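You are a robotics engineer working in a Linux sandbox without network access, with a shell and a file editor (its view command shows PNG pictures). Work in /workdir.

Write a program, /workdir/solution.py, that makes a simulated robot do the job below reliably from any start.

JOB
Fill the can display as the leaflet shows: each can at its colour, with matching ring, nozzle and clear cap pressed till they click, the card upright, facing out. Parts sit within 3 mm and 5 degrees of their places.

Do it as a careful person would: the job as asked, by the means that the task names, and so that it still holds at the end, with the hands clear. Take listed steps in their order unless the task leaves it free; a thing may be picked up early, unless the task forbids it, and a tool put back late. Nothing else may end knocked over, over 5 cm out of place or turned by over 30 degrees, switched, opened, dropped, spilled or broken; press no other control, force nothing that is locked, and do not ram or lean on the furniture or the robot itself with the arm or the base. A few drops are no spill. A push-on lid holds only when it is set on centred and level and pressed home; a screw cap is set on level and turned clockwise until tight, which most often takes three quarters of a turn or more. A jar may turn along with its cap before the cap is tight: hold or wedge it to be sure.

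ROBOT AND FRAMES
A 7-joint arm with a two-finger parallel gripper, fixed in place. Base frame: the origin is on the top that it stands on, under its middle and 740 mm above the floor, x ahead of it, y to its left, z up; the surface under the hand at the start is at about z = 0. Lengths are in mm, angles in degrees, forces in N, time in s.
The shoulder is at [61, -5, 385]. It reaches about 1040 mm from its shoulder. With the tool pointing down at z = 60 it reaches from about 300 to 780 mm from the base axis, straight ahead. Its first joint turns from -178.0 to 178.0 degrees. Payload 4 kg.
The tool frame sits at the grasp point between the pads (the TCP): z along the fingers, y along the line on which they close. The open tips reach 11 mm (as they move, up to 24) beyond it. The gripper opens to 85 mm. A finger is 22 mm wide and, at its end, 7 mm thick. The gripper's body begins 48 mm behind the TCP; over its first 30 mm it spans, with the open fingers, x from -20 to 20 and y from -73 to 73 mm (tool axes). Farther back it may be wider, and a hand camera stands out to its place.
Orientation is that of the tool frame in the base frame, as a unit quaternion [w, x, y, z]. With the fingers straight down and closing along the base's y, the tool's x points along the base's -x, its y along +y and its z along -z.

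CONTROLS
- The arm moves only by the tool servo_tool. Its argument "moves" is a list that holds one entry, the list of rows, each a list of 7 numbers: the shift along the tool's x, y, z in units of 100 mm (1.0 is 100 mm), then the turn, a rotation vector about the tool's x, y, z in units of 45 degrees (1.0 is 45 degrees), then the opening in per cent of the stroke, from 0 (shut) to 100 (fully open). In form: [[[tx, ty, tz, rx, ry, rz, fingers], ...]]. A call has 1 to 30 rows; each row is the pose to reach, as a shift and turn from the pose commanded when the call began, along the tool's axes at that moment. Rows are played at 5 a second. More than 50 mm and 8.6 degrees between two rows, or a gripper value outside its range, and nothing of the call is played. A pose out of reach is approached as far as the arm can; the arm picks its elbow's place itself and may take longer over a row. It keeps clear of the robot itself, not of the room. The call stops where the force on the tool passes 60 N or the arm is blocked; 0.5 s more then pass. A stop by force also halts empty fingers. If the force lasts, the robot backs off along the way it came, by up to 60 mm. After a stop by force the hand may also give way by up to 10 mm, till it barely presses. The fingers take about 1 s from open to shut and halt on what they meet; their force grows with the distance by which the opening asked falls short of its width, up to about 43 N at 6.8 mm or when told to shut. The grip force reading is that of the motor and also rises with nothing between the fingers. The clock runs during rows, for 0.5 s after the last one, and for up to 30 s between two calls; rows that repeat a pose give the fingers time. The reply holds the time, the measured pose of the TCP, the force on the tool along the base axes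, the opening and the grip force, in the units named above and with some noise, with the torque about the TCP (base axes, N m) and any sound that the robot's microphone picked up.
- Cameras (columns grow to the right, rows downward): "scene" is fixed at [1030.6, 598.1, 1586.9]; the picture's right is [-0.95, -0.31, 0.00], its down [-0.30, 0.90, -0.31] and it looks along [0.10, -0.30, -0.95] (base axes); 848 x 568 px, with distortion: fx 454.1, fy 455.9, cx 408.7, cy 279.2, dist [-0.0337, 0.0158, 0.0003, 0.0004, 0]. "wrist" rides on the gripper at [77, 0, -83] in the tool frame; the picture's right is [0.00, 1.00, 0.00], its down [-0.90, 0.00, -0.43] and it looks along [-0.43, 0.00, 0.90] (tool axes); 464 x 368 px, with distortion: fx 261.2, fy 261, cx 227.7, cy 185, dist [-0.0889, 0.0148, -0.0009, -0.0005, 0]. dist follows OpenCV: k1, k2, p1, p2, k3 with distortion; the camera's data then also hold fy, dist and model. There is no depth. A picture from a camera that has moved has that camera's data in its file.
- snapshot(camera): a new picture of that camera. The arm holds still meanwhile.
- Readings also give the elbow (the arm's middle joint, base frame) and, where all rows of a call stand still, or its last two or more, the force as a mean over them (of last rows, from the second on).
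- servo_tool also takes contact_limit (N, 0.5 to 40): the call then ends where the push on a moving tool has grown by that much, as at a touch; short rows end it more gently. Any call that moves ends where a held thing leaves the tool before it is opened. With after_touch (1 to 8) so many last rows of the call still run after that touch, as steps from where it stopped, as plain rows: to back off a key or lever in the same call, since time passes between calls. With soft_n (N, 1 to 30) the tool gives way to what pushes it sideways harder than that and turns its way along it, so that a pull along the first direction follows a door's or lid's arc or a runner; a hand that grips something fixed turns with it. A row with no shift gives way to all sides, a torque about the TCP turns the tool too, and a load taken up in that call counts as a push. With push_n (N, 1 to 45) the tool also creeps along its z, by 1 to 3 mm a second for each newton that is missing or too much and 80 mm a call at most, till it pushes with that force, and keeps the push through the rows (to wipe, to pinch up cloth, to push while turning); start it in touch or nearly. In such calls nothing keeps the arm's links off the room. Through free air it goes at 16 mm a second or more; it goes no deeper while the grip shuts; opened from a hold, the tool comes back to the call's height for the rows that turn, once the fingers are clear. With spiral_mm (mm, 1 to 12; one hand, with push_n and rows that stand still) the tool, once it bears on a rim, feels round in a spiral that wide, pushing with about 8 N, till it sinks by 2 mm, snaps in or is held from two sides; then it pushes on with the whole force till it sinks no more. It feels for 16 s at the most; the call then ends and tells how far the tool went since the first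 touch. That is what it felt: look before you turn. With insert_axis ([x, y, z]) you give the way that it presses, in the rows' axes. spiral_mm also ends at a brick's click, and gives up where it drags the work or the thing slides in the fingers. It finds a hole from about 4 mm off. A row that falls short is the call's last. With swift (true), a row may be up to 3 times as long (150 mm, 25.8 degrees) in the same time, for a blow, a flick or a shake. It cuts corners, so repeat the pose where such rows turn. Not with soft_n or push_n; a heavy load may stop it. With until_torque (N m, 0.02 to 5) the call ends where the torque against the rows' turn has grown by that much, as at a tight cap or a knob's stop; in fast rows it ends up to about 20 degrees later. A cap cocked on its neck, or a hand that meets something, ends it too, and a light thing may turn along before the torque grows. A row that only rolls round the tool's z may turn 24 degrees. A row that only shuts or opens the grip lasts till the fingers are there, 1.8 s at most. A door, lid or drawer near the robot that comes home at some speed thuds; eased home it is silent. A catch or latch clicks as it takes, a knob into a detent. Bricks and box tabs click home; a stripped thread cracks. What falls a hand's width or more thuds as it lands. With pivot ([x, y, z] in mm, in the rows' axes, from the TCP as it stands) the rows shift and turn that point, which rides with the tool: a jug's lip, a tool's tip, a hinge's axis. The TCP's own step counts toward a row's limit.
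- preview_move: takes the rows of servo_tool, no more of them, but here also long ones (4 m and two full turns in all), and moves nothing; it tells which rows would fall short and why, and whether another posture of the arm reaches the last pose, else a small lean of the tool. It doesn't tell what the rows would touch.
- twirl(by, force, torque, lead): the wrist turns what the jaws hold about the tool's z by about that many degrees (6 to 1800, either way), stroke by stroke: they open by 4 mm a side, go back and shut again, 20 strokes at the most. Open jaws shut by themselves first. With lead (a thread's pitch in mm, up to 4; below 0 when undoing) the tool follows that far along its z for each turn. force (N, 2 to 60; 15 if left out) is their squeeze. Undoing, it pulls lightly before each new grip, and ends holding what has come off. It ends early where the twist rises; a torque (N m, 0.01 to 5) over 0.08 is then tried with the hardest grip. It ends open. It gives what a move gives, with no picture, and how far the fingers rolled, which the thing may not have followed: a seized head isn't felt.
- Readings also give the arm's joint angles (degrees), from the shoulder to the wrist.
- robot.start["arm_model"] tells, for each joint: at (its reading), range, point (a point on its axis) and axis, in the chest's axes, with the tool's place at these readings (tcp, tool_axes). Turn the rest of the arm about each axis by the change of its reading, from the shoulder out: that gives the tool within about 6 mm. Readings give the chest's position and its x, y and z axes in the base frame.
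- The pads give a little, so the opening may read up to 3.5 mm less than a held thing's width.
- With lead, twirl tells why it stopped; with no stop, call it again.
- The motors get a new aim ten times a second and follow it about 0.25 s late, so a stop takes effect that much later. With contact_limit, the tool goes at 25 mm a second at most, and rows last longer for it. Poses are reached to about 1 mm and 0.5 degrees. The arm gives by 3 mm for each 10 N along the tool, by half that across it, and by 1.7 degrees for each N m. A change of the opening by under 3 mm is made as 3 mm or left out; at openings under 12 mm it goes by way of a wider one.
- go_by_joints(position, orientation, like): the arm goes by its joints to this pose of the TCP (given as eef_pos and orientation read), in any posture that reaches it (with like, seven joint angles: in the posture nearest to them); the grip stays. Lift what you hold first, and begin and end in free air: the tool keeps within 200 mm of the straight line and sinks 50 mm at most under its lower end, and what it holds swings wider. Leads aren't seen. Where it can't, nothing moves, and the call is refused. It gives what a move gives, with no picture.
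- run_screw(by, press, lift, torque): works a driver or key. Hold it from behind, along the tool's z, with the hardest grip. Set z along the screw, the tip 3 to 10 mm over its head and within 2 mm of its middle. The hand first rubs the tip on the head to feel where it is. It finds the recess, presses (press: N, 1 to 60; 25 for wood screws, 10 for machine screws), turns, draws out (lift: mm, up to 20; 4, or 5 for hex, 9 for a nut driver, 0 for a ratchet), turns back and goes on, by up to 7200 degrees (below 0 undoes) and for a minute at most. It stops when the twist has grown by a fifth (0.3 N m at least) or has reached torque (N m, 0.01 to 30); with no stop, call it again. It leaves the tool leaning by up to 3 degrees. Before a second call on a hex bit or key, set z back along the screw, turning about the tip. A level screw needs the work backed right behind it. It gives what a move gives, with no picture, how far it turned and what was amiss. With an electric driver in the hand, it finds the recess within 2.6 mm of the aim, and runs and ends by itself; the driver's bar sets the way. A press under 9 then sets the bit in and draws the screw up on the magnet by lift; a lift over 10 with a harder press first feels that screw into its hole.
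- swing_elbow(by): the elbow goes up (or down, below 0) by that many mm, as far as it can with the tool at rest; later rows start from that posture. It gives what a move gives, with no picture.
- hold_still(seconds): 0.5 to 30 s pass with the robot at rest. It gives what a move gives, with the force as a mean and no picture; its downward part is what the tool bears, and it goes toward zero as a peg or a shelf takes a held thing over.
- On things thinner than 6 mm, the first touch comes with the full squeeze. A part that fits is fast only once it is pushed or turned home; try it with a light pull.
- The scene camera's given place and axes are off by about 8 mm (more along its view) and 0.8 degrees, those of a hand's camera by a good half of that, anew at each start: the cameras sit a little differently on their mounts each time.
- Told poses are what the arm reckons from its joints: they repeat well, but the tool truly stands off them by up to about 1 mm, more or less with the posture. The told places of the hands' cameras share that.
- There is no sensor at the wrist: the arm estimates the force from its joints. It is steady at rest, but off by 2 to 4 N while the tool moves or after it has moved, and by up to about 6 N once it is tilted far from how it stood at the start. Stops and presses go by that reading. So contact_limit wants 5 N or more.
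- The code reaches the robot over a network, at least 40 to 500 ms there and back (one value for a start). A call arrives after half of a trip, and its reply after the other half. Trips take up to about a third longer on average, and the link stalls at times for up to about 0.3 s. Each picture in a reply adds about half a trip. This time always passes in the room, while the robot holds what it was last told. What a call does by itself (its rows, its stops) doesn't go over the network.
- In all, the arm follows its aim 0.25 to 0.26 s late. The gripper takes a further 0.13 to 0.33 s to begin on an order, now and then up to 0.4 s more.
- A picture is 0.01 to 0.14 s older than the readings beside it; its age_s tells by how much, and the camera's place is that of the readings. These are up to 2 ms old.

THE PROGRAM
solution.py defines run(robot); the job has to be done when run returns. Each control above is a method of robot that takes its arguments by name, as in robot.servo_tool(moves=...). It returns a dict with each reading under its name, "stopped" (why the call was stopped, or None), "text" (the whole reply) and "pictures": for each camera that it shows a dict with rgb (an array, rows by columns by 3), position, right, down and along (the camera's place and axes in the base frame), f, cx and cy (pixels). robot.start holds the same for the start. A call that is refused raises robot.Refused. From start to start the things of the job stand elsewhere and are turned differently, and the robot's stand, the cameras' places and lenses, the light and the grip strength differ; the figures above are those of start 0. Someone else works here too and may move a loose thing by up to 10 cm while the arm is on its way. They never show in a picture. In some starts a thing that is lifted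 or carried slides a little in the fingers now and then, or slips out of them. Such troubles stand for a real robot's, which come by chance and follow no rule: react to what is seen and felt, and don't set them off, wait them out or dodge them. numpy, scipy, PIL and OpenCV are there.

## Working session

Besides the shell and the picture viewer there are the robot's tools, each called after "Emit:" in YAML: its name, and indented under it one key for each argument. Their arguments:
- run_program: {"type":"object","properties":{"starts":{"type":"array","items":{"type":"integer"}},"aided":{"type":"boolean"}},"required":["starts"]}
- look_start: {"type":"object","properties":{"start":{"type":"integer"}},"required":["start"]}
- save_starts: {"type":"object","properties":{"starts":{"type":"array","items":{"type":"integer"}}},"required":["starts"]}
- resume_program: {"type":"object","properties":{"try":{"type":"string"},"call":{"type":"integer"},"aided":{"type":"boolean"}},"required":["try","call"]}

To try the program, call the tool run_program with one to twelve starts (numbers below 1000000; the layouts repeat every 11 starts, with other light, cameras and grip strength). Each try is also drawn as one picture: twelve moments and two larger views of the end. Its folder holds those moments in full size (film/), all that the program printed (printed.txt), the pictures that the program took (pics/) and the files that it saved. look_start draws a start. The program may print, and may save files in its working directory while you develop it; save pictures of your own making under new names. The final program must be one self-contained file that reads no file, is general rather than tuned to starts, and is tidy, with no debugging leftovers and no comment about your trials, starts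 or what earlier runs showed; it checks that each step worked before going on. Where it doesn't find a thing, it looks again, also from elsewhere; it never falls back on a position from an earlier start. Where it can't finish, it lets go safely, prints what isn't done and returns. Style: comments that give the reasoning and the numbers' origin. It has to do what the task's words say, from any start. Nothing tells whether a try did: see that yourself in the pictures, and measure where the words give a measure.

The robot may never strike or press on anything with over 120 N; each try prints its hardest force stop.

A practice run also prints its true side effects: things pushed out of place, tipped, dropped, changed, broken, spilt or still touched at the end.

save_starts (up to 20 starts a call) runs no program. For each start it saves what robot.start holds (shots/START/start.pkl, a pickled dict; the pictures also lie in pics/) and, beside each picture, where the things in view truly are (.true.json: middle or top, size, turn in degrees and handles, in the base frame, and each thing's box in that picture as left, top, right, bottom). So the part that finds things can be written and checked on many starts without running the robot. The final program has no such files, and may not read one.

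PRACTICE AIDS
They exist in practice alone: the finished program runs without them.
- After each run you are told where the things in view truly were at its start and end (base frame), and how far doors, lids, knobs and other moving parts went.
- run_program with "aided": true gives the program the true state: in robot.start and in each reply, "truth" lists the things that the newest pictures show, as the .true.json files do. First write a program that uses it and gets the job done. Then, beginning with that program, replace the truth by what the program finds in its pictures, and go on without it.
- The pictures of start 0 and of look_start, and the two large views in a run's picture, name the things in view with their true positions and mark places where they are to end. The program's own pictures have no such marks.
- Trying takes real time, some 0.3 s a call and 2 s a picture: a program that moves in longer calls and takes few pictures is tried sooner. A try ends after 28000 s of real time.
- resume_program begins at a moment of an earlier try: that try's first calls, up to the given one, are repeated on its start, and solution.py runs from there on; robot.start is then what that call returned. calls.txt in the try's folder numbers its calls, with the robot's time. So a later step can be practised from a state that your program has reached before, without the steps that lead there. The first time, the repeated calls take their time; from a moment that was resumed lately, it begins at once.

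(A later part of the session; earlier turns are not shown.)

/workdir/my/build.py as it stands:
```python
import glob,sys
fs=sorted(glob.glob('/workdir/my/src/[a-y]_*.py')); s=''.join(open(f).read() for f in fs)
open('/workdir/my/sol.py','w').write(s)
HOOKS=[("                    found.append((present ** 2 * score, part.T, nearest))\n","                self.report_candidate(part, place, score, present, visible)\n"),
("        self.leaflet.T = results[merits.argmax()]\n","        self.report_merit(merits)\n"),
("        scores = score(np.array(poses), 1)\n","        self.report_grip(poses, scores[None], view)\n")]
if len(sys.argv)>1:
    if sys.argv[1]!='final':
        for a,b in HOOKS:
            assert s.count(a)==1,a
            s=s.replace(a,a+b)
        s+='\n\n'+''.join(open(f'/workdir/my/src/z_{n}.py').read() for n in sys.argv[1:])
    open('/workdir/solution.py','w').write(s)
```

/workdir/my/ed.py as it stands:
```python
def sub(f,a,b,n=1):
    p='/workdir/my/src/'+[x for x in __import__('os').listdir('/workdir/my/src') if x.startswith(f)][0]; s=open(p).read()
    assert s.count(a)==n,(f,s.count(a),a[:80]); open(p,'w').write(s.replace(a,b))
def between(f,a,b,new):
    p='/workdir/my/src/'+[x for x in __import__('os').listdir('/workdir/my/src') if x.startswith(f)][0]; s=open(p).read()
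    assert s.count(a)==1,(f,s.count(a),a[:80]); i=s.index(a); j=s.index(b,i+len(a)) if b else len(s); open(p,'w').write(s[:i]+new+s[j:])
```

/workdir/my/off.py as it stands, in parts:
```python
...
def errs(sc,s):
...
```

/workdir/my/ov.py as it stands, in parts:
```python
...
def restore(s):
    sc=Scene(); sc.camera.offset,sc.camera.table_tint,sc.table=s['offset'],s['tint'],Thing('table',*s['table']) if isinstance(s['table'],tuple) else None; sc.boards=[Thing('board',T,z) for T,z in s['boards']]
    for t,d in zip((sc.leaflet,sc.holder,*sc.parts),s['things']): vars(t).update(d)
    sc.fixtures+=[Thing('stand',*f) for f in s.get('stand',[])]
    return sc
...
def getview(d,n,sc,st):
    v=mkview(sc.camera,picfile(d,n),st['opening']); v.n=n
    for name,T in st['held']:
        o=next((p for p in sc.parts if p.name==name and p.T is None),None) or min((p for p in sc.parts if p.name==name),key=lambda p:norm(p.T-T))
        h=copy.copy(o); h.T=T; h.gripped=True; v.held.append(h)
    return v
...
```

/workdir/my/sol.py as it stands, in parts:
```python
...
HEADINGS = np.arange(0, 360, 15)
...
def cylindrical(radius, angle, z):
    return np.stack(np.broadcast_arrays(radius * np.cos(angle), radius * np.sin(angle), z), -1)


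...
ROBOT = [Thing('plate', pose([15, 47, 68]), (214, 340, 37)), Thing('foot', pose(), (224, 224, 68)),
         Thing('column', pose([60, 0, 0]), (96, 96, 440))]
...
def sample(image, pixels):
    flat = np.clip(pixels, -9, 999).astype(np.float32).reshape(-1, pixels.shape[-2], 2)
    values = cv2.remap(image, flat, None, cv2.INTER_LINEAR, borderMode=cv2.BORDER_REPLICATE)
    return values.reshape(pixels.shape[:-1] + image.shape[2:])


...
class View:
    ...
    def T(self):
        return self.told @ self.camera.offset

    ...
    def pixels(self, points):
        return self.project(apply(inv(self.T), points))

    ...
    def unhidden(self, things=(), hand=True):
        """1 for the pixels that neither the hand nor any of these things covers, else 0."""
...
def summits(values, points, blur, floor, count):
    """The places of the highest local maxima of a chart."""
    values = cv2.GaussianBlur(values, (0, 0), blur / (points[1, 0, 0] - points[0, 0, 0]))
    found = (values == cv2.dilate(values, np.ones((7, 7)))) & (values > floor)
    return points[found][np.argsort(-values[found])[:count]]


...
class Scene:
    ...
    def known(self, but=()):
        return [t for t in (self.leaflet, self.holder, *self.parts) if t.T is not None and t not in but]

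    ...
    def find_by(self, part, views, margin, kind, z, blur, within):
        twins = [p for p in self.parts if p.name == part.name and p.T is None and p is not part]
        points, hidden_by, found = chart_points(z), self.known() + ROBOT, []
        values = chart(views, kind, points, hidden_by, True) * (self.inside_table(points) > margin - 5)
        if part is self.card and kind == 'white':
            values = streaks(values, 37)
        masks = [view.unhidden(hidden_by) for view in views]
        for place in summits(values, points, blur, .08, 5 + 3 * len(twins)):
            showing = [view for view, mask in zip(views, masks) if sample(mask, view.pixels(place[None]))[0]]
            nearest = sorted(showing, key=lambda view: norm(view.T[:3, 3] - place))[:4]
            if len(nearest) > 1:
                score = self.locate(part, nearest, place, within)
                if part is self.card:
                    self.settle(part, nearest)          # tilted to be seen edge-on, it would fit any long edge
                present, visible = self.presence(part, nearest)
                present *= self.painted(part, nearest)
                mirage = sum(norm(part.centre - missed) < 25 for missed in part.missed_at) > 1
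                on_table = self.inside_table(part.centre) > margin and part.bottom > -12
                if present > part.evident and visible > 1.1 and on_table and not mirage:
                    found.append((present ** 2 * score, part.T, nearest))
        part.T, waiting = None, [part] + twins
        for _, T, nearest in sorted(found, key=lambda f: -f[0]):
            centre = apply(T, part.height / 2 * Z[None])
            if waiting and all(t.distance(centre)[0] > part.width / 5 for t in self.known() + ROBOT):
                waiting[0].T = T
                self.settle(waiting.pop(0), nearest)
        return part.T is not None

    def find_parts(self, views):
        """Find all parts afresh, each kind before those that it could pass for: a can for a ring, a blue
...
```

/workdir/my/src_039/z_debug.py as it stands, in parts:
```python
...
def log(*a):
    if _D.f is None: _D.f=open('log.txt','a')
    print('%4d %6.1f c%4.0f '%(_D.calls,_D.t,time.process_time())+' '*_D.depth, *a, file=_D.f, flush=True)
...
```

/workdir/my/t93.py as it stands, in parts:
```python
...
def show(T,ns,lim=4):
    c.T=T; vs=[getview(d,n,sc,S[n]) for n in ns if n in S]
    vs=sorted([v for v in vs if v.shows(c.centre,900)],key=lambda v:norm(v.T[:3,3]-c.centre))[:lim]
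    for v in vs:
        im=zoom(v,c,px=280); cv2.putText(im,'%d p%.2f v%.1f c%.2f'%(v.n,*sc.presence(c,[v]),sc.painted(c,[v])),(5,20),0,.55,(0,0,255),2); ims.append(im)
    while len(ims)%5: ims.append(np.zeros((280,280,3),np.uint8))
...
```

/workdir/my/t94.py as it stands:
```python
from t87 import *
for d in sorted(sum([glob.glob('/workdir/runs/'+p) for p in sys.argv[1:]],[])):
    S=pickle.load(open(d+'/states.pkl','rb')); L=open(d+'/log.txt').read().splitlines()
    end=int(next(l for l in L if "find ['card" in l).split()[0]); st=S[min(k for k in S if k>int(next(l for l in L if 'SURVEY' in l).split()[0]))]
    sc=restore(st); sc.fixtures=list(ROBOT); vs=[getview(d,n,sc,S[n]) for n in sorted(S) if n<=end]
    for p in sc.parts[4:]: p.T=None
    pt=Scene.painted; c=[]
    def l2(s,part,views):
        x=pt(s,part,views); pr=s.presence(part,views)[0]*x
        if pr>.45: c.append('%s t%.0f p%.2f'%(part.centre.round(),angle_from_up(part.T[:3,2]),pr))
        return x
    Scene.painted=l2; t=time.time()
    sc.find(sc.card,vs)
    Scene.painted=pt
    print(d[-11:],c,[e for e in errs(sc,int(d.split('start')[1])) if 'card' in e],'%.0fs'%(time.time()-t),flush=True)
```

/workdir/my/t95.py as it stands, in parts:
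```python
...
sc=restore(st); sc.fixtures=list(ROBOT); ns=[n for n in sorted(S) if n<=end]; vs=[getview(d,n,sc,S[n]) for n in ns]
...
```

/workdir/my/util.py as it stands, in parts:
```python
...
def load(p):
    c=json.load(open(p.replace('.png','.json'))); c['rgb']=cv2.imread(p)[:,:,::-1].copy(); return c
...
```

View /workdir/my/a.png

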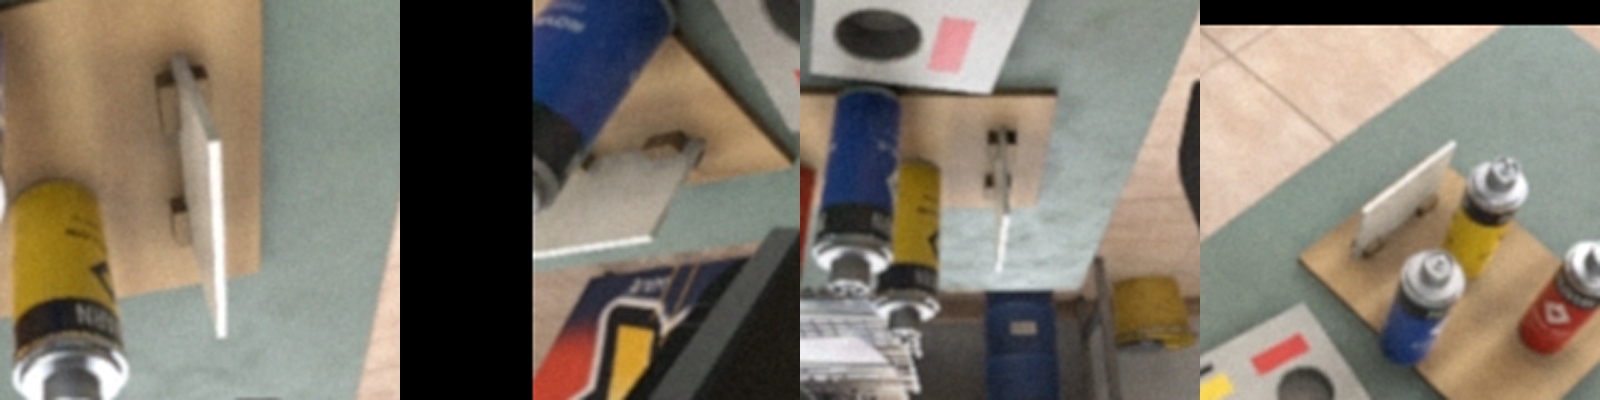

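```bash
cd /workdir/my; cat > e45.py <<'E'
from ed import *
sub('e_', """        masks = [view.unhidden(hidden_by) for view in views]
        for place in summits(values, points, blur, .08, 5 + 3 * len(twins)):
            showing = [view for view, mask in zip(views, masks) if sample(mask, view.pixels(place[None]))[0]]
            nearest = sorted(showing, key=lambda view: norm(view.T[:3, 3] - place))[:4]
""", """        masks = [view.unhidden(hidden_by) for view in views]
        for place in summits(values, points, blur, .08, 5 + 3 * len(twins)):
            # A view that cuts the part off would draw the fit to where more of it shows, so it counts as farther.
            around = place + cylindrical(part.size[0] / 2, np.radians(HEADINGS), 0)
            showing = {view: norm(view.T[:3, 3] - place) / (sample(view.unhidden(), view.pixels(around)).mean() + .1) ** 2
                       for view, mask in zip(views, masks) if sample(mask, view.pixels(place[None]))[0]}
            nearest = sorted(showing, key=showing.get)[:4]
""")
E
python e45.py; python build.py; time python t94.py "040_start89" "036_start45" "039_start80"
```

```text
036_start45 ['[909. -89.  40.] t0 p0.90', '[1010. -479.   32.] t0 p0.55', '[ 906. -583.   33.] t0 p0.58'] [] 3s
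039_start80 ['[768.  35.  47.] t4 p0.88', '[769.  36.  40.] t0 p0.90', '[-308.  283.   33.] t0 p0.74'] ['card [ 0.2 -1.4  5.9] dt4 dy0'] 3s
040_start89 ['[883. -61.  41.] t10 p0.66'] ['card MISSING'] 5s
real	0m11.317s
user	0m10.877s
sys	0m0.427s
```

```bash
cd /workdir/my; python t95.py | head -12
```

```text
{'name': 'display card', 'centre': [909.0, -89.0, 41.0], 'size': [110.0, 4.0, 65.0], 'yaw': 135.0, 'tilt': 0, 'foot_top_z': [8.0, 73.0]}
    start [[888. -52.  43.]] 120.0 [np.float64(2.5), np.float64(1.4), np.float64(1.4), np.float64(2.5)]
    start [[883. -61.  10.]] 135.0 [np.float64(2.5), np.float64(1.4), np.float64(1.4), np.float64(2.5)]
[910. -91.  71.] [43, 35, 5, 30] -> [878. -52.  46.] t9 h123 sc1066 (np.float32(0.6212559), np.float32(3.968169)) 0.5069422791905464 110.0067738439945
    start [[889. -68.  43.]] 140.0 [np.float64(2.5), np.float64(2.5), np.float64(2.5), np.float64(1.4)]
    start [[885. -58.  10.]] 135.0 [np.float64(2.5), np.float64(2.5), np.float64(2.5), np.float64(1.4)]
[862. -46.  71.] [43, 41, 35, 5] -> [890. -71.  43.] t7 h133 sc1242 (np.float32(0.74406856), np.float32(3.5868876)) 1.0 114.34292035909368
    start [[ 890. -519.   35.]] 40.0 [np.float64(1.4), np.float64(1.4), np.float64(1.4), np.float64(1.4)]
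    start [[ 909. -531.    2.]] 45.0 [np.float64(1.4), np.float64(1.4), np.float64(1.4), np.float64(1.4)]
[ 928. -487.   71.] [21, 43, 35, 25] -> [ 883. -522.   40.] t8 h47 sc410 (np.float32(0.4262021), np.float32(3.8769825)) 0.5 66.81158189134237
    start [[ 874. -549.   35.]] 40.0 [np.float64(1.4), np.float64(1.4), np.float64(1.4), np.float64(0.8)]
    start [[ 905. -529.    2.]] 45.0 [np.float64(1.4), np.float64(1.4), np.float64(1.4), np.float64(0.8)]
```

```bash
cd /workdir/my; cat >> t95.py <<'E'
place=np.array([910,-91,71.]); around=place+cylindrical(55,np.radians(HEADINGS),0)
hb=sc.known([c])+ROBOT
for n,v in zip(ns,vs):
    print(n,round(norm(v.T[:3,3]-place)),sample(v.unhidden(hb),v.pixels(place[None]))[0],sample(v.unhidden(),v.pixels(around)).mean().round(2),end=' | ')
E
python t95.py | tail -1; echo; grep -n "'any'" src/[a-h]*.py
```

```text
5 603 1 1.0 | 7 647 0 0.0 | 9 760 0 0.0 | 11 866 0 0.0 | 13 707 0 0.29 | 17 873 0 0.0 | 19 719 0 0.0 | 21 615 0 1.0 | 23 859 0 1.0 | 25 867 0 0.38 | 28 274 0 0.0 | 30 427 1 0.58 | 33 384 0 0.25 | 35 494 1 1.0 | 37 744 0 0.0 | 39 562 0 0.0 | 41 345 0 1.0 | 43 274 1 1.0 | 
src/b_things.py:105:        return patches + [(rectangle(0, 0, 300, 105, 30, (16, 6)), 'any')]
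src/b_things.py:194:                (shoulder, 'any'), (shoulder[:, 3:-3], 'white'),
src/b_things.py:195:                (arc(eyes, 10.7, 117.8, steps=12), 'any')]                          # the valve cup
src/b_things.py:225:                (arc(eyes, 11.5, 12. * above), 'any'),
src/b_things.py:227:                (arc(eyes, 19.2 - above, 11.4 * above, 60, 6), 'any')]
src/b_things.py:242:        return [(body, 'white'), (body, 'any'), (arc(eyes, 6.7, end, 80, 6), 'any')]
src/b_things.py:274:                (arc(eyes, 21.8, 39. * (eyes[:, 2:] > 20), 70, 6), 'any')]
src/b_things.py:320:            return [(rectangle(0, 32.5, 110, 65, 2, (6, 4))[:, [0, 2, 1]] * (side * Y + X + Z), 'any')]
src/b_things.py:326:        return [(top[:, :9], 'edge'), (top[:, 8:], 'any'), (np.hstack(sides + [corners[:, -1:]]), 'any')]
src/d_vision.py:117:        if cue == 'any':
```

```bash
cd /workdir/my; cat > e46.py <<'E'
from ed import *
between('e_', "            # A view that cuts the part off would", "            if len(nearest) > 1:", """            showing = [view for view, mask in zip(views, masks) if sample(mask, view.pixels(place[None]))[0]]
            # A view that cuts the part off draws the fit to where more of it would show.
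            around = place + cylindrical(part.size[0] / 2, np.radians(HEADINGS), 0)
            whole = [view for view in showing if sample(view.unhidden(), view.pixels(around)).mean() > .8]
            nearest = sorted(whole if len(whole) > 2 else showing, key=lambda view: norm(view.T[:3, 3] - place))[:4]
""")
E
python e46.py; sed -n '/def find_by/,/def find_parts/p' src/e_scene.py; python build.py; time python t94.py "040_*" "036_*" "039_*"
```

```text
    def find_by(self, part, views, margin, kind, z, blur, within):
        twins = [p for p in self.parts if p.name == part.name and p.T is None and p is not part]
        points, hidden_by, found = chart_points(z), self.known() + ROBOT, []
        values = chart(views, kind, points, hidden_by, True) * (self.inside_table(points) > margin - 5)
        if part is self.card and kind == 'white':
            values = streaks(values, 37)
        masks = [view.unhidden(hidden_by) for view in views]
        for place in summits(values, points, blur, .08, 5 + 3 * len(twins)):
            showing = [view for view, mask in zip(views, masks) if sample(mask, view.pixels(place[None]))[0]]
            # A view that cuts the part off draws the fit to where more of it would show.
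            around = place + cylindrical(part.size[0] / 2, np.radians(HEADINGS), 0)
            whole = [view for view in showing if sample(view.unhidden(), view.pixels(around)).mean() > .8]
            nearest = sorted(whole if len(whole) > 2 else showing, key=lambda view: norm(view.T[:3, 3] - place))[:4]
            if len(nearest) > 1:
                score = self.locate(part, nearest, place, within)
                if part is self.card:
                    self.settle(part, nearest)          # tilted to be seen edge-on, it would fit any long edge
                present, visible = self.presence(part, nearest)
                present *= self.painted(part, nearest)
                mirage = sum(norm(part.centre - missed) < 25 for missed in part.missed_at) > 1
                on_table = self.inside_table(part.centre) > margin and part.bottom > -12
                if present > part.evident and visible > 1.1 and on_table and not mirage:
                    found.append((present ** 2 * score, part.T, nearest))
        part.T, waiting = None, [part] + twins
        for _, T, nearest in sorted(found, key=lambda f: -f[0]):
            centre = apply(T, part.height / 2 * Z[None])
            if waiting and all(t.distance(centre)[0] > part.width / 5 for t in self.known() + ROBOT):
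                waiting[0].T = T
                self.settle(waiting.pop(0), nearest)
        return part.T is not None

    def find_parts(self, views):
036_start44 ['[ 604. -178.   41.] t0 p0.97', '[ 604. -179.   40.] t0 p0.97', '[ 604. -178.   40.] t0 p0.97'] [] 4s
036_start45 ['[907. -84.  40.] t11 p0.77', '[1011. -472.   33.] t0 p0.47'] ['card [-2.   4.5 -1.1] dt11 dy-4'] 3s
036_start46 ['[899. -75.  41.] t0 p0.88', '[887. -61.  41.] t0 p0.77', '[ 657. -791.   33.] t0 p0.60', '[899. -75.  41.] t0 p0.89'] [] 3s
036_start47 ['[768.  35.  41.] t0 p0.88', '[769.  35.  40.] t0 p0.89', '[ 763. -441.   33.] t0 p0.64'] [] 3s
036_start48 ['[852. -13.  40.] t0 p0.96', '[-188.  214.   33.] t0 p0.72', '[852. -14.  41.] t0 p0.95', '[-208.  206.   32.] t0 p0.78'] [] 2s
036_start49 ['[896. -50.  41.] t0 p0.99', '[ 739. -807.   32.] t0 p0.77', '[ 686. -795.   33.] t0 p0.57', '[896. -50.  41.] t0 p0.98'] [] 3s
036_start50 ['[446.  43.  40.] t0 p0.95', '[446.  43.  41.] t0 p0.95', '[446.  43.  41.] t0 p0.95'] [] 3s
036_start51 ['[440.  49.  40.] t0 p0.96'] [] 3s
036_start52 ['[867. -51.  40.] t0 p0.92', '[867. -51.  41.] t0 p0.92', '[867. -51.  41.] t0 p0.92'] [] 3s
036_start53 ['[838. -16.  41.] t0 p0.94', '[839. -16.  41.] t0 p0.93', '[325. 169.  37.] t6 p0.65', '[265. 225.  30.] t10 p0.66', '[248. 239.  32.] t6 p0.51'] [] 2s
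036_start54 ['[ 354. -352.   40.] t0 p0.96'] [] 2s
036_start55 ['[ 603. -177.   41.] t0 p0.95'] [] 3s
039_start76 ['[ 355. -351.   41.] t0 p0.97', '[ 354. -352.   40.] t0 p0.93'] [] 2s
039_start77 ['[ 604. -177.   41.] t0 p0.96', '[ 604. -177.   40.] t0 p0.96'] [] 3s
039_start78 ['[908. -88.  40.] t0 p0.88', '[ 657. -798.   32.] t0 p0.75', '[880. -60.  40.] t7 p0.67', '[ 892. -537.   42.] t18 p0.64'] [] 3s
039_start79 ['[890. -65.  46.] t10 p0.80', '[898. -74.  40.] t0 p0.90', '[898. -73.  41.] t0 p0.90'] [] 3s
039_start80 ['[768.  35.  46.] t4 p0.90', '[769.  36.  40.] t0 p0.90', '[-307.  283.   33.] t0 p0.74'] ['card [ 0.1 -0.6  5.4] dt4 dy-0'] 3s
039_start81 ['[853. -12.  40.] t0 p0.94', '[853. -12.  41.] t0 p0.93'] [] 3s
039_start82 ['[895. -50.  40.] t0 p0.95', '[895. -50.  41.] t0 p0.95', '[1025.  -47.   32.] t0 p0.67', '[982. -16.  42.] t7 p0.69'] [] 3s
039_start83 ['[446.  43.  40.] t0 p0.97'] [] 3s
039_start84 ['[441.  49.  41.] t0 p0.97', '[441.  48.  40.] t0 p0.99'] [] 3s
039_start85 ['[867. -50.  41.] t0 p0.91', '[867. -51.  41.] t0 p0.92', '[867. -50.  41.] t0 p0.91', '[ 671. -801.   41.] t0 p0.86'] [] 3s
039_start86 ['[838. -18.  41.] t0 p0.96', '[839. -18.  41.] t0 p0.96', '[839. -18.  40.] t0 p0.93'] [] 3s
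039_start87 ['[ 354. -352.   41.] t0 p0.95', '[ 354. -352.   40.] t0 p0.95', '[  27. -535.   32.] t0 p0.75'] [] 3s
040_start88 ['[ 603. -178.   41.] t0 p0.98'] [] 3s
040_start89 ['[909. -89.  41.] t0 p0.88', '[892. -72.  40.] t0 p0.74'] [] 3s
040_start90 ['[898. -73.  40.] t0 p0.89', '[ 670. -787.   32.] t0 p0.53', '[898. -73.  40.] t0 p0.91', '[898. -73.  40.] t0 p0.90'] [] 3s
040_start91 ['[768.  35.  46.] t3 p0.95', '[768.  36.  41.] t0 p0.93'] ['card [-0.2 -1.3  5. ] dt3 dy1'] 3s
040_start92 ['[853. -12.  40.] t0 p0.92', '[853. -11.  40.] t0 p0.90'] [] 3s
040_start93 ['[896. -51.  41.] t0 p0.91', '[ 738. -806.   33.] t0 p0.68', '[896. -51.  41.] t0 p0.91', '[896. -51.  40.] t0 p0.91'] [] 3s
040_start94 ['[446.  44.  40.] t0 p0.96', '[446.  44.  41.] t0 p0.96'] [] 3s
040_start95 ['[441.  50.  41.] t0 p0.96', '[441.  50.  40.] t0 p0.97', '[441.  50.  40.] t0 p0.96'] [] 3s
040_start96 ['[868. -50.  41.] t0 p0.91', '[864. -48.  47.] t2 p0.93', '[868. -50.  41.] t0 p0.91'] [] 3s
040_start97 ['[839. -17.  41.] t0 p0.93', '[-194.  215.   32.] t0 p0.75', '[839. -17.  41.] t0 p0.93', '[-191.  217.   33.] t0 p0.74'] [] 3s
040_start98 ['[ 354. -352.   41.] t0 p0.96'] [] 3s
040_start99 ['[ 603. -177.   40.] t0 p0.96'] [] 3s
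real	1m48.204s
user	1m45.757s
sys	0m1.244s
```

```bash
cd /workdir/my; cat > t96.py <<'E'
from t87 import *
for d in sorted(sum([glob.glob('/workdir/runs/'+p) for p in sys.argv[1:]],[])):
    S=pickle.load(open(d+'/states.pkl','rb')); L=open(d+'/log.txt').read().splitlines()
    end=int(next(l for l in L if 'SURVEY' in l).split()[0]); st=S[min(k for k in S if k>end)]
    sc=restore(st); sc.fixtures=list(ROBOT); vs=[getview(d,n,sc,S[n]) for n in sorted(S) if n<=end]
    s=int(d.split('start')[1]); before=errs(sc,s); t=time.time()
    sc.find_parts(vs)
    print(d[-11:],before,'=>',errs(sc,s),'%.0fs'%(time.time()-t),flush=True)
E
(python t96.py "040_*" > o1.txt 2>&1 &); python t96.py "039_*" > o2.txt 2>&1; sleep 20; cat o1.txt o2.txt
```

```text
040_start88 [] => [] 29s
040_start89 ['card [-616.5  634.1  -39. ] dt90 dy-88'] => [] 28s
040_start90 [] => [] 24s
040_start91 ['card [-0.2 -1.   4.9] dt4 dy1'] => [] 25s
040_start92 ['cap [2.9 2.2 2.7] dt9 dy0', 'yellow ring [-0.7  7.9 -0. ] dt0 dy0'] => ['cap [3.9 2.  3.4] dt12 dy0'] 24s
040_start93 ['yellow ring [-1.3  0.9 -0.8] dt9 dy0'] => [] 25s
040_start94 [] => [] 24s
040_start95 [] => [] 23s
040_start96 [] => ['card [-1.8 -3.6  2.4] dt8 dy-0'] 24s
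040_start97 [] => [] 26s
040_start98 [] => [] 22s
040_start99 [] => [] 25s
039_start76 ['card [ 0.8 -0.9  4.5] dt7 dy1'] => [] 25s
039_start77 [] => [] 26s
039_start78 ['card [-6.   3.9  5.3] dt2 dy-1'] => [] 23s
039_start79 ['cap [-0.7  0.3 -1.7] dt7 dy0', 'cap [0.7 0.6 0.6] dt-5 dy0'] => ['cap [-0.7  0.3 -1.7] dt7 dy0', 'cap [-0.2  0.1 -0.6] dt-5 dy0'] 25s
039_start80 [] => ['card [ 0.4 -1.1  5.6] dt4 dy0'] 26s
039_start81 [] => ['cap [3.  1.  3.3] dt12 dy0'] 25s
039_start82 ['cap [-1.3 -0.5  0.8] dt-4 dy0'] => [] 22s
039_start83 [] => [] 24s
039_start84 ['red can [-2.  39.2 -4. ] dt7 dy0'] => ['red can [-0.7 40.1  0.5] dt0 dy0', 'card [4.3 0.9 0. ] dt8 dy-1'] 24s
039_start85 [] => ['yellow ring [-0.4  0.2  1.4] dt4 dy0'] 25s
039_start86 ['cap [ 1.1  0.7 -2. ] dt6 dy0'] => [] 23s
039_start87 [] => [] 22s
```

```bash
cd /workdir/my; sed -n '1,290p' src/b_things.py
```

```text
# ------------------------------------------------------------------------------------ things
# All sizes were measured in close pictures, to about 0.3 mm. An outline is a list of
# (points, cue): a line that runs anticlockwise round a region as the eye sees it, and the cue
# (see View.edges) by which that region stands out. Eyes are given in the thing's own frame.

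COLOURS = ('red', 'yellow', 'green', 'blue')
POCKET_X = dict(zip(COLOURS, (-108, -36, 36, 108)))
SLIDE = np.array([1, 1, 0, 0, 0, .3])       # how a thing may be off that stands flat: x, y and yaw


def rectangle(x, y, length, width, z, steps):
    corners = np.array([[-1, -1], [1, -1], [1, 1], [-1, 1], [-1, -1]]) * [length, width] / 2
    sides = [np.linspace(*corners[i:i + 2], steps[i % 2], endpoint=False) for i in range(4)]
    line = np.vstack(sides + [corners[:1]]) + [x, y]
    return np.c_[line, np.full(len(line), z)]


def cylindrical(radius, angle, z):
    return np.stack(np.broadcast_arrays(radius * np.cos(angle), radius * np.sin(angle), z), -1)


def arc(eyes, radius, z, half=180, steps=16):
    """That part of a circle round the axis which lies within half degrees of the eye's side."""
    angles = np.radians(half * np.linspace(-1, 1, steps + 1))
    return cylindrical(radius, np.arctan2(eyes[:, 1:2], eyes[:, :1]) + angles, z)


def sleeve(eyes, r0, z0, r1, z1, ends=True):
    """The outline of a cone's wall from z0 to z1, with or without its end faces."""
    height = eyes[:, 2:]
    off_axis = np.hypot(eyes[:, :1], eyes[:, 1:2]) + 1e-9
    half = np.arccos(np.clip((r0 + (r1 - r0) * (height - z0) / (z1 - z0)) / off_axis, -1, 1))
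    # An end face that is in view is bounded by its far arc, a hidden one by its near arc.
    low = 2 * half - 2 * np.pi * (ends & (height < z0))
    high = 2 * np.pi * (ends & (height > z1)) - 2 * half
    along, up = np.arange(12) / 12, np.arange(3) / 3
    angle = np.hstack([low * along - half, half + 0 * up, high * along + half, 0 * up - half, -half])
    level = np.r_[0 * along, up, 1 + 0 * along, 1 - up, 0]
    return cylindrical(r0 + (r1 - r0) * level, np.arctan2(eyes[:, 1:2], eyes[:, :1]) + angle,
                       z0 + (z1 - z0) * level)


class Thing:
    """A rigid box or cylinder. Its frame T lies in the middle of its underside, z up through it."""
    round = seated = False
    # The least Scene.presence that counts. Real things give 0.6 to 1 and bare places 0.2; the plainer a
    # thing's outline, the more it gets from the edges of other things.
    evident = .4

    def __init__(self, name, T=None, size=None, colour=None):
        self.name, self.T, self.colour, self.last_seen = name, T, colour, None
        self.size = np.array(size or self.size, float)
        self.width, self.height = self.size[1:]

    @property
    def centre(self):
        return self.T[:3, 3] + self.T[:3, 2] * self.height / 2

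    @property
    def top(self):
        return apply(self.T, self.skin())[:, 2].max()

    @property
    def bottom(self):
        return apply(self.T, self.skin())[:, 2].min()

    def marks(self, eyes):
        """Those lines of its outline that tell it from other things."""
        return [(line, cue) for line, cue in self.outline(eyes) if cue in TINTS]

    def shows_from(self, eye):
        return norm(eye - self.centre) < 400

    def leeway(self, reach):
        """How far a fit may take it along and about the base axes, from a start that is this near."""
        return reach * SLIDE

    def skin(self):
        """Points whose hull is the thing."""
        if self.round:
            angle, z = grid(np.radians(np.arange(0, 360, 22.5)), [0, self.height])
            return cylindrical(self.width / 2, angle, z)
        return np.stack(grid(np.linspace(-.5, .5, 7), np.linspace(-.5, .5, 3), [0, 1]), -1) * self.size

    def beyond(self, x, y, z):
        """How far points in its own frame lie outside each of its pairs of faces."""
        ends = abs(z - self.height / 2) - self.height / 2
        if self.round:
            return np.hypot(x, y) - self.width / 2, ends
        return abs(x) - self.size[0] / 2, abs(y) - self.width / 2, ends

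    def distance(self, points, T=None):
        local = apply(inv(self.T if T is None else T), points)
        beyond = np.array(self.beyond(*np.moveaxis(local, -1, 0)))
        return norm(np.maximum(beyond, 0), axis=0) + np.minimum(beyond.max(0), 0)


class Holder(Thing):
    size = (300, 105, 30)

    def outline(self, eyes):
        patches = [(rectangle(x, -21, 48, 18, 30.3, (4, 2)), colour) for colour, x in POCKET_X.items()]
        return patches + [(rectangle(0, 0, 300, 105, 30, (16, 6)), 'any')]


class Leaflet(Thing):
    """An A3 sheet that leans back by 30 degrees over a foot plate; T lies under its lower edge."""
    size = (422, 195, 268)
    SHEET = pose([0, 0, 7], about(X, 59.5))
    PRINT = apply(SHEET, np.stack(grid(np.linspace(-200, 200, 24), np.linspace(10, 290, 17), [0]), -1))

    def outline(self, eyes):
        return [(apply(self.SHEET, rectangle(0, 150.5, 421, 301, 0, (10, 7))), 'paper')]

    def skin(self):
        x, y = grid(np.linspace(-213, 213, 15), np.linspace(0, 1, 11))
        return np.vstack([apply(self.SHEET, np.c_[x, 304 * y, 0 * y]), np.c_[x, self.width * y, 0 * y]])

    def beyond(self, x, y, z):
        return abs(x) - 211, y - self.width, z - self.height, (z - 7) * .508 - y * .862


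class Part(Thing):
    """A thing to be fitted.

    seat: its place in the holder's frame.   short: how far above that the hand is to bring it.
    entry: how much higher still it meets its mate.   engaged: resting no higher than this, it is in.
    snaps: it needs a push.
    holds: heights for the grip, best first.   wall: the heights between which pads can bear on it.
    bearing: how much of that makes a firm grip.
    """
    round = snaps = True
    short = sunk = 0        # sunk: how much of it is hidden in the holder just now

    def __init__(self, kind, colour=None):
        super().__init__(f'{colour} {kind}' if colour else kind, colour=colour)
        self.pocket, self.last_pose = colour, np.eye(4)
        # Where it was looked for in vain, where it seemed to have gone from, and hand poses that failed at it.
        self.missed_at, self.alarms, self.shunned = [], [], []
        self.pivot = 41 if kind == 'can' else self.height / 2       # the middle of what shows best

    @property
    def seat(self):
        return pose([POCKET_X[self.pocket], 18, self.seat_z])

    @property
    def toppled(self):
        return bool(self.T[2, 2] < .7)

    @property
    def lying(self):
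        return bool(abs(self.T[2, 2]) < .7)

    @property
    def needs_standing(self):
        """Standing it up first shows which way up it is, and allows a grip that is firm enough for the push."""
        return self.snaps and self.toppled

    @property
    def telling(self):
        """The line, if any, along which to look at it: which way up a lying part is shows only at its ends."""
        return self.T[:3, 2] * (self.snaps and self.lying)

    def leeway(self, reach):
        return [reach, reach, 2, 6, 6, 6]

    def paint(self, eyes):
        """Places on it whose colour tells it from the table and the boards, if it has any."""

    def wrong_way_up(self, view, eye):
        """A vote, for parts whose outline is much the same either way up."""
        return 0

    def balls(self):
        """The part as balls (x, y, z, radius), for carrying it past other things."""
        radius = self.width / 2 if self.round else 8
        x, z = grid([0] if self.round else np.linspace(-48, 48, 5),
                    np.linspace(radius * .7, self.height - radius * .7, 4))
        return np.c_[x, 0 * x, z, np.full(len(x), radius * 1.15)]


class Can(Part):
    size = (45, 45, 125)
    seat_z, entry, engaged, snaps = 8, 22, 10, False
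    holds, wall, bearing = (84, 60, 35), (2, 100), 28

    def outline(self, eyes):
        lowest = max(self.sunk, 3)
        shoulder = sleeve(eyes, 22.5, 79, 22.5, 101)[:, 12:]
        return [(sleeve(eyes, 22.5, lowest, 22.5, 79, ends=False), self.colour),    # the label
                (arc(eyes, 22.5, 96.5, 60, 6), 'bright'),                           # over its black band
                (shoulder, 'any'), (shoulder[:, 3:-3], 'white'),
                (arc(eyes, 10.7, 117.8, steps=12), 'any')]                          # the valve cup

    def shows_from(self, eye):
        """Seen at a glancing angle, the label only mirrors the table."""
        x, y, z = apply(inv(self.T), eye[None])[0]
        return super().shows_from(eye) and np.hypot(x, y) - 22.5 > .25 * abs(z - 50)

    def paint(self, eyes):
        return np.hstack([arc(eyes, 22.5, z, 50, 4) for z in (28, 40, 52, 64, 74)])

    def skin(self):
        body = super().skin()
        return np.vstack([body * [1, 1, 104 / 125], body * [.5, .5, 1]])

    def beyond(self, x, y, z):
        # The last face cuts the corner off between the shoulder and the valve.
        return (*super().beyond(x, y, z), (np.hypot(x, y) - 22.5) * .8 + (z - 104) * .6)


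class Ring(Part):
    size, evident = (39, 39, 12), .5
    seat_z, entry, engaged = 112.5, 21, 7
    holds, wall, bearing = (6,), (0, 11), 9

    def outline(self, eyes):
        above = eyes[:, 2:] > 6
        # Of the bore's far end, an arc shows through its near end: the shorter, the more slanting the view.
        slant = np.hypot(eyes[:, :1], eyes[:, 1:2]) / (abs(eyes[:, 2:] - 6) + 1e-9)
        half = np.degrees(np.arccos(np.minimum(slant * 12 / 23, 1))) * np.where(above, -.8, .8)
        return [(sleeve(eyes, 19.2, 0, 18.3, 11.2), self.colour),
                (arc(eyes, 11.5, 12. * above), 'any'),
                (arc(-eyes, 12.4, 12. * ~above, half, 4), self.colour),
                (arc(eyes, 19.2 - above, 11.4 * above, 60, 6), 'any')]

    def paint(self, eyes):
        """The top may be blown out by the light; the wall shows only from the side."""
        top, wall = arc(eyes, 15, 12. * (eyes[:, 2:] > 6), steps=8), arc(eyes, 18.7, 5, 60, 8)
        return np.hstack([top, wall]) if norm(eyes[0, :2]) > .5 * abs(eyes[0, 2]) else top


class Nozzle(Part):
    size, evident = (14.8, 14.8, 16), .55
    seat_z, entry, engaged = 126, 7.5, 12
    holds, wall, bearing = (9,), (0, 15.5), 12

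    def outline(self, eyes):
        body, end = sleeve(eyes, 7.4, 0, 7.4, 15.3), 16. * (eyes[:, 2:] > 8)
        return [(body, 'white'), (body, 'any'), (arc(eyes, 6.7, end, 80, 6), 'any')]

    def marks(self, eyes):
        # Of a standing one only the top is sure to catch the light.
        return super().marks(eyes) if self.lying else [(arc(eyes, 6.7, 16 * (not self.toppled)), 'white')]

    def leeway(self, reach):
        return [reach, reach, 2, 0, 0, 6]           # too small to tell a tilt by, or to rest tilted

    def shading(self):
        """Places on it, their normals and how bright they should be: the more so the more they face up."""
        angle, z = grid(np.radians(HEADINGS), [4, 12])
        points = np.vstack([cylindrical(7.4, angle, z), cylindrical(4.5, angle, 16 * (z > 8))])
        normals = np.vstack([cylindrical(1, angle, 0), cylindrical(0, angle, np.sign(z - 8))]) @ self.T[:3, :3].T
        return apply(self.T, points), normals, .65 + .35 * normals[:, 2]

    def wrong_way_up(self, view, eye):
        """The light varies by under 0.05 of its mean over the plain top, and by 0.1 to 0.4 over the
        underside, where the bore is."""
        facing = (eye[2] - 8) / norm(eye - 8 * Z)
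        end = cylindrical(*grid([0, 1.5, 3, 4.2], np.radians(HEADINGS[::3])), 16 * (facing > 0))
        light = view.tints(apply(self.T, end))[2]
        return facing ** 3 * np.clip(light.std() / light.mean() - .08, -.06, .06)


class Cap(Part):
    size, evident = (46.4, 46.4, 39), .6
    seat_z, entry, engaged = 108.5, 34, 11
    holds, wall, bearing = (28, 20), (0, 37), 22

    def outline(self, eyes):
        return [(sleeve(eyes, 23.1, 0, 23.1, 37.5), 'clear'),
                (arc(eyes, 21.8, 39. * (eyes[:, 2:] > 20), 70, 6), 'any')]

    def wrong_way_up(self, view, eye):
        """An open end has a thin, pale rim, and is less blue than the closed end behind it. Together these
        signs give over -0.08 where the open end is up, and under -0.11 where it is down."""
        def tints(side, radii, z, half):
            points = np.vstack([arc(side * eye[None], radius, z, half) for radius in radii])
            _, blue, light = view.tints(apply(self.T, points))
            return np.array([blue, np.log(light)])

        upper = 39 * (not self.toppled)
        rim, inside = tints(-1, [21.5, 22, 22.5, 23], upper, 110), tints(-1, [19, 20], upper, 110).mean(1)
        pale = np.median(rim[1].max(0) - inside[1]) + 2 * np.median(rim[0].mean(0) - inside[0])
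        bluer = np.median(tints(-1, [10, 14, 18], upper, 60)[0]) - np.median(tints(1, [10, 14, 18], 39 - upper, 60)[0])
        return np.clip(pale - np.clip(bluer, -.04, .04) + .09, -.06, .06) * self.T[2, 2]
```

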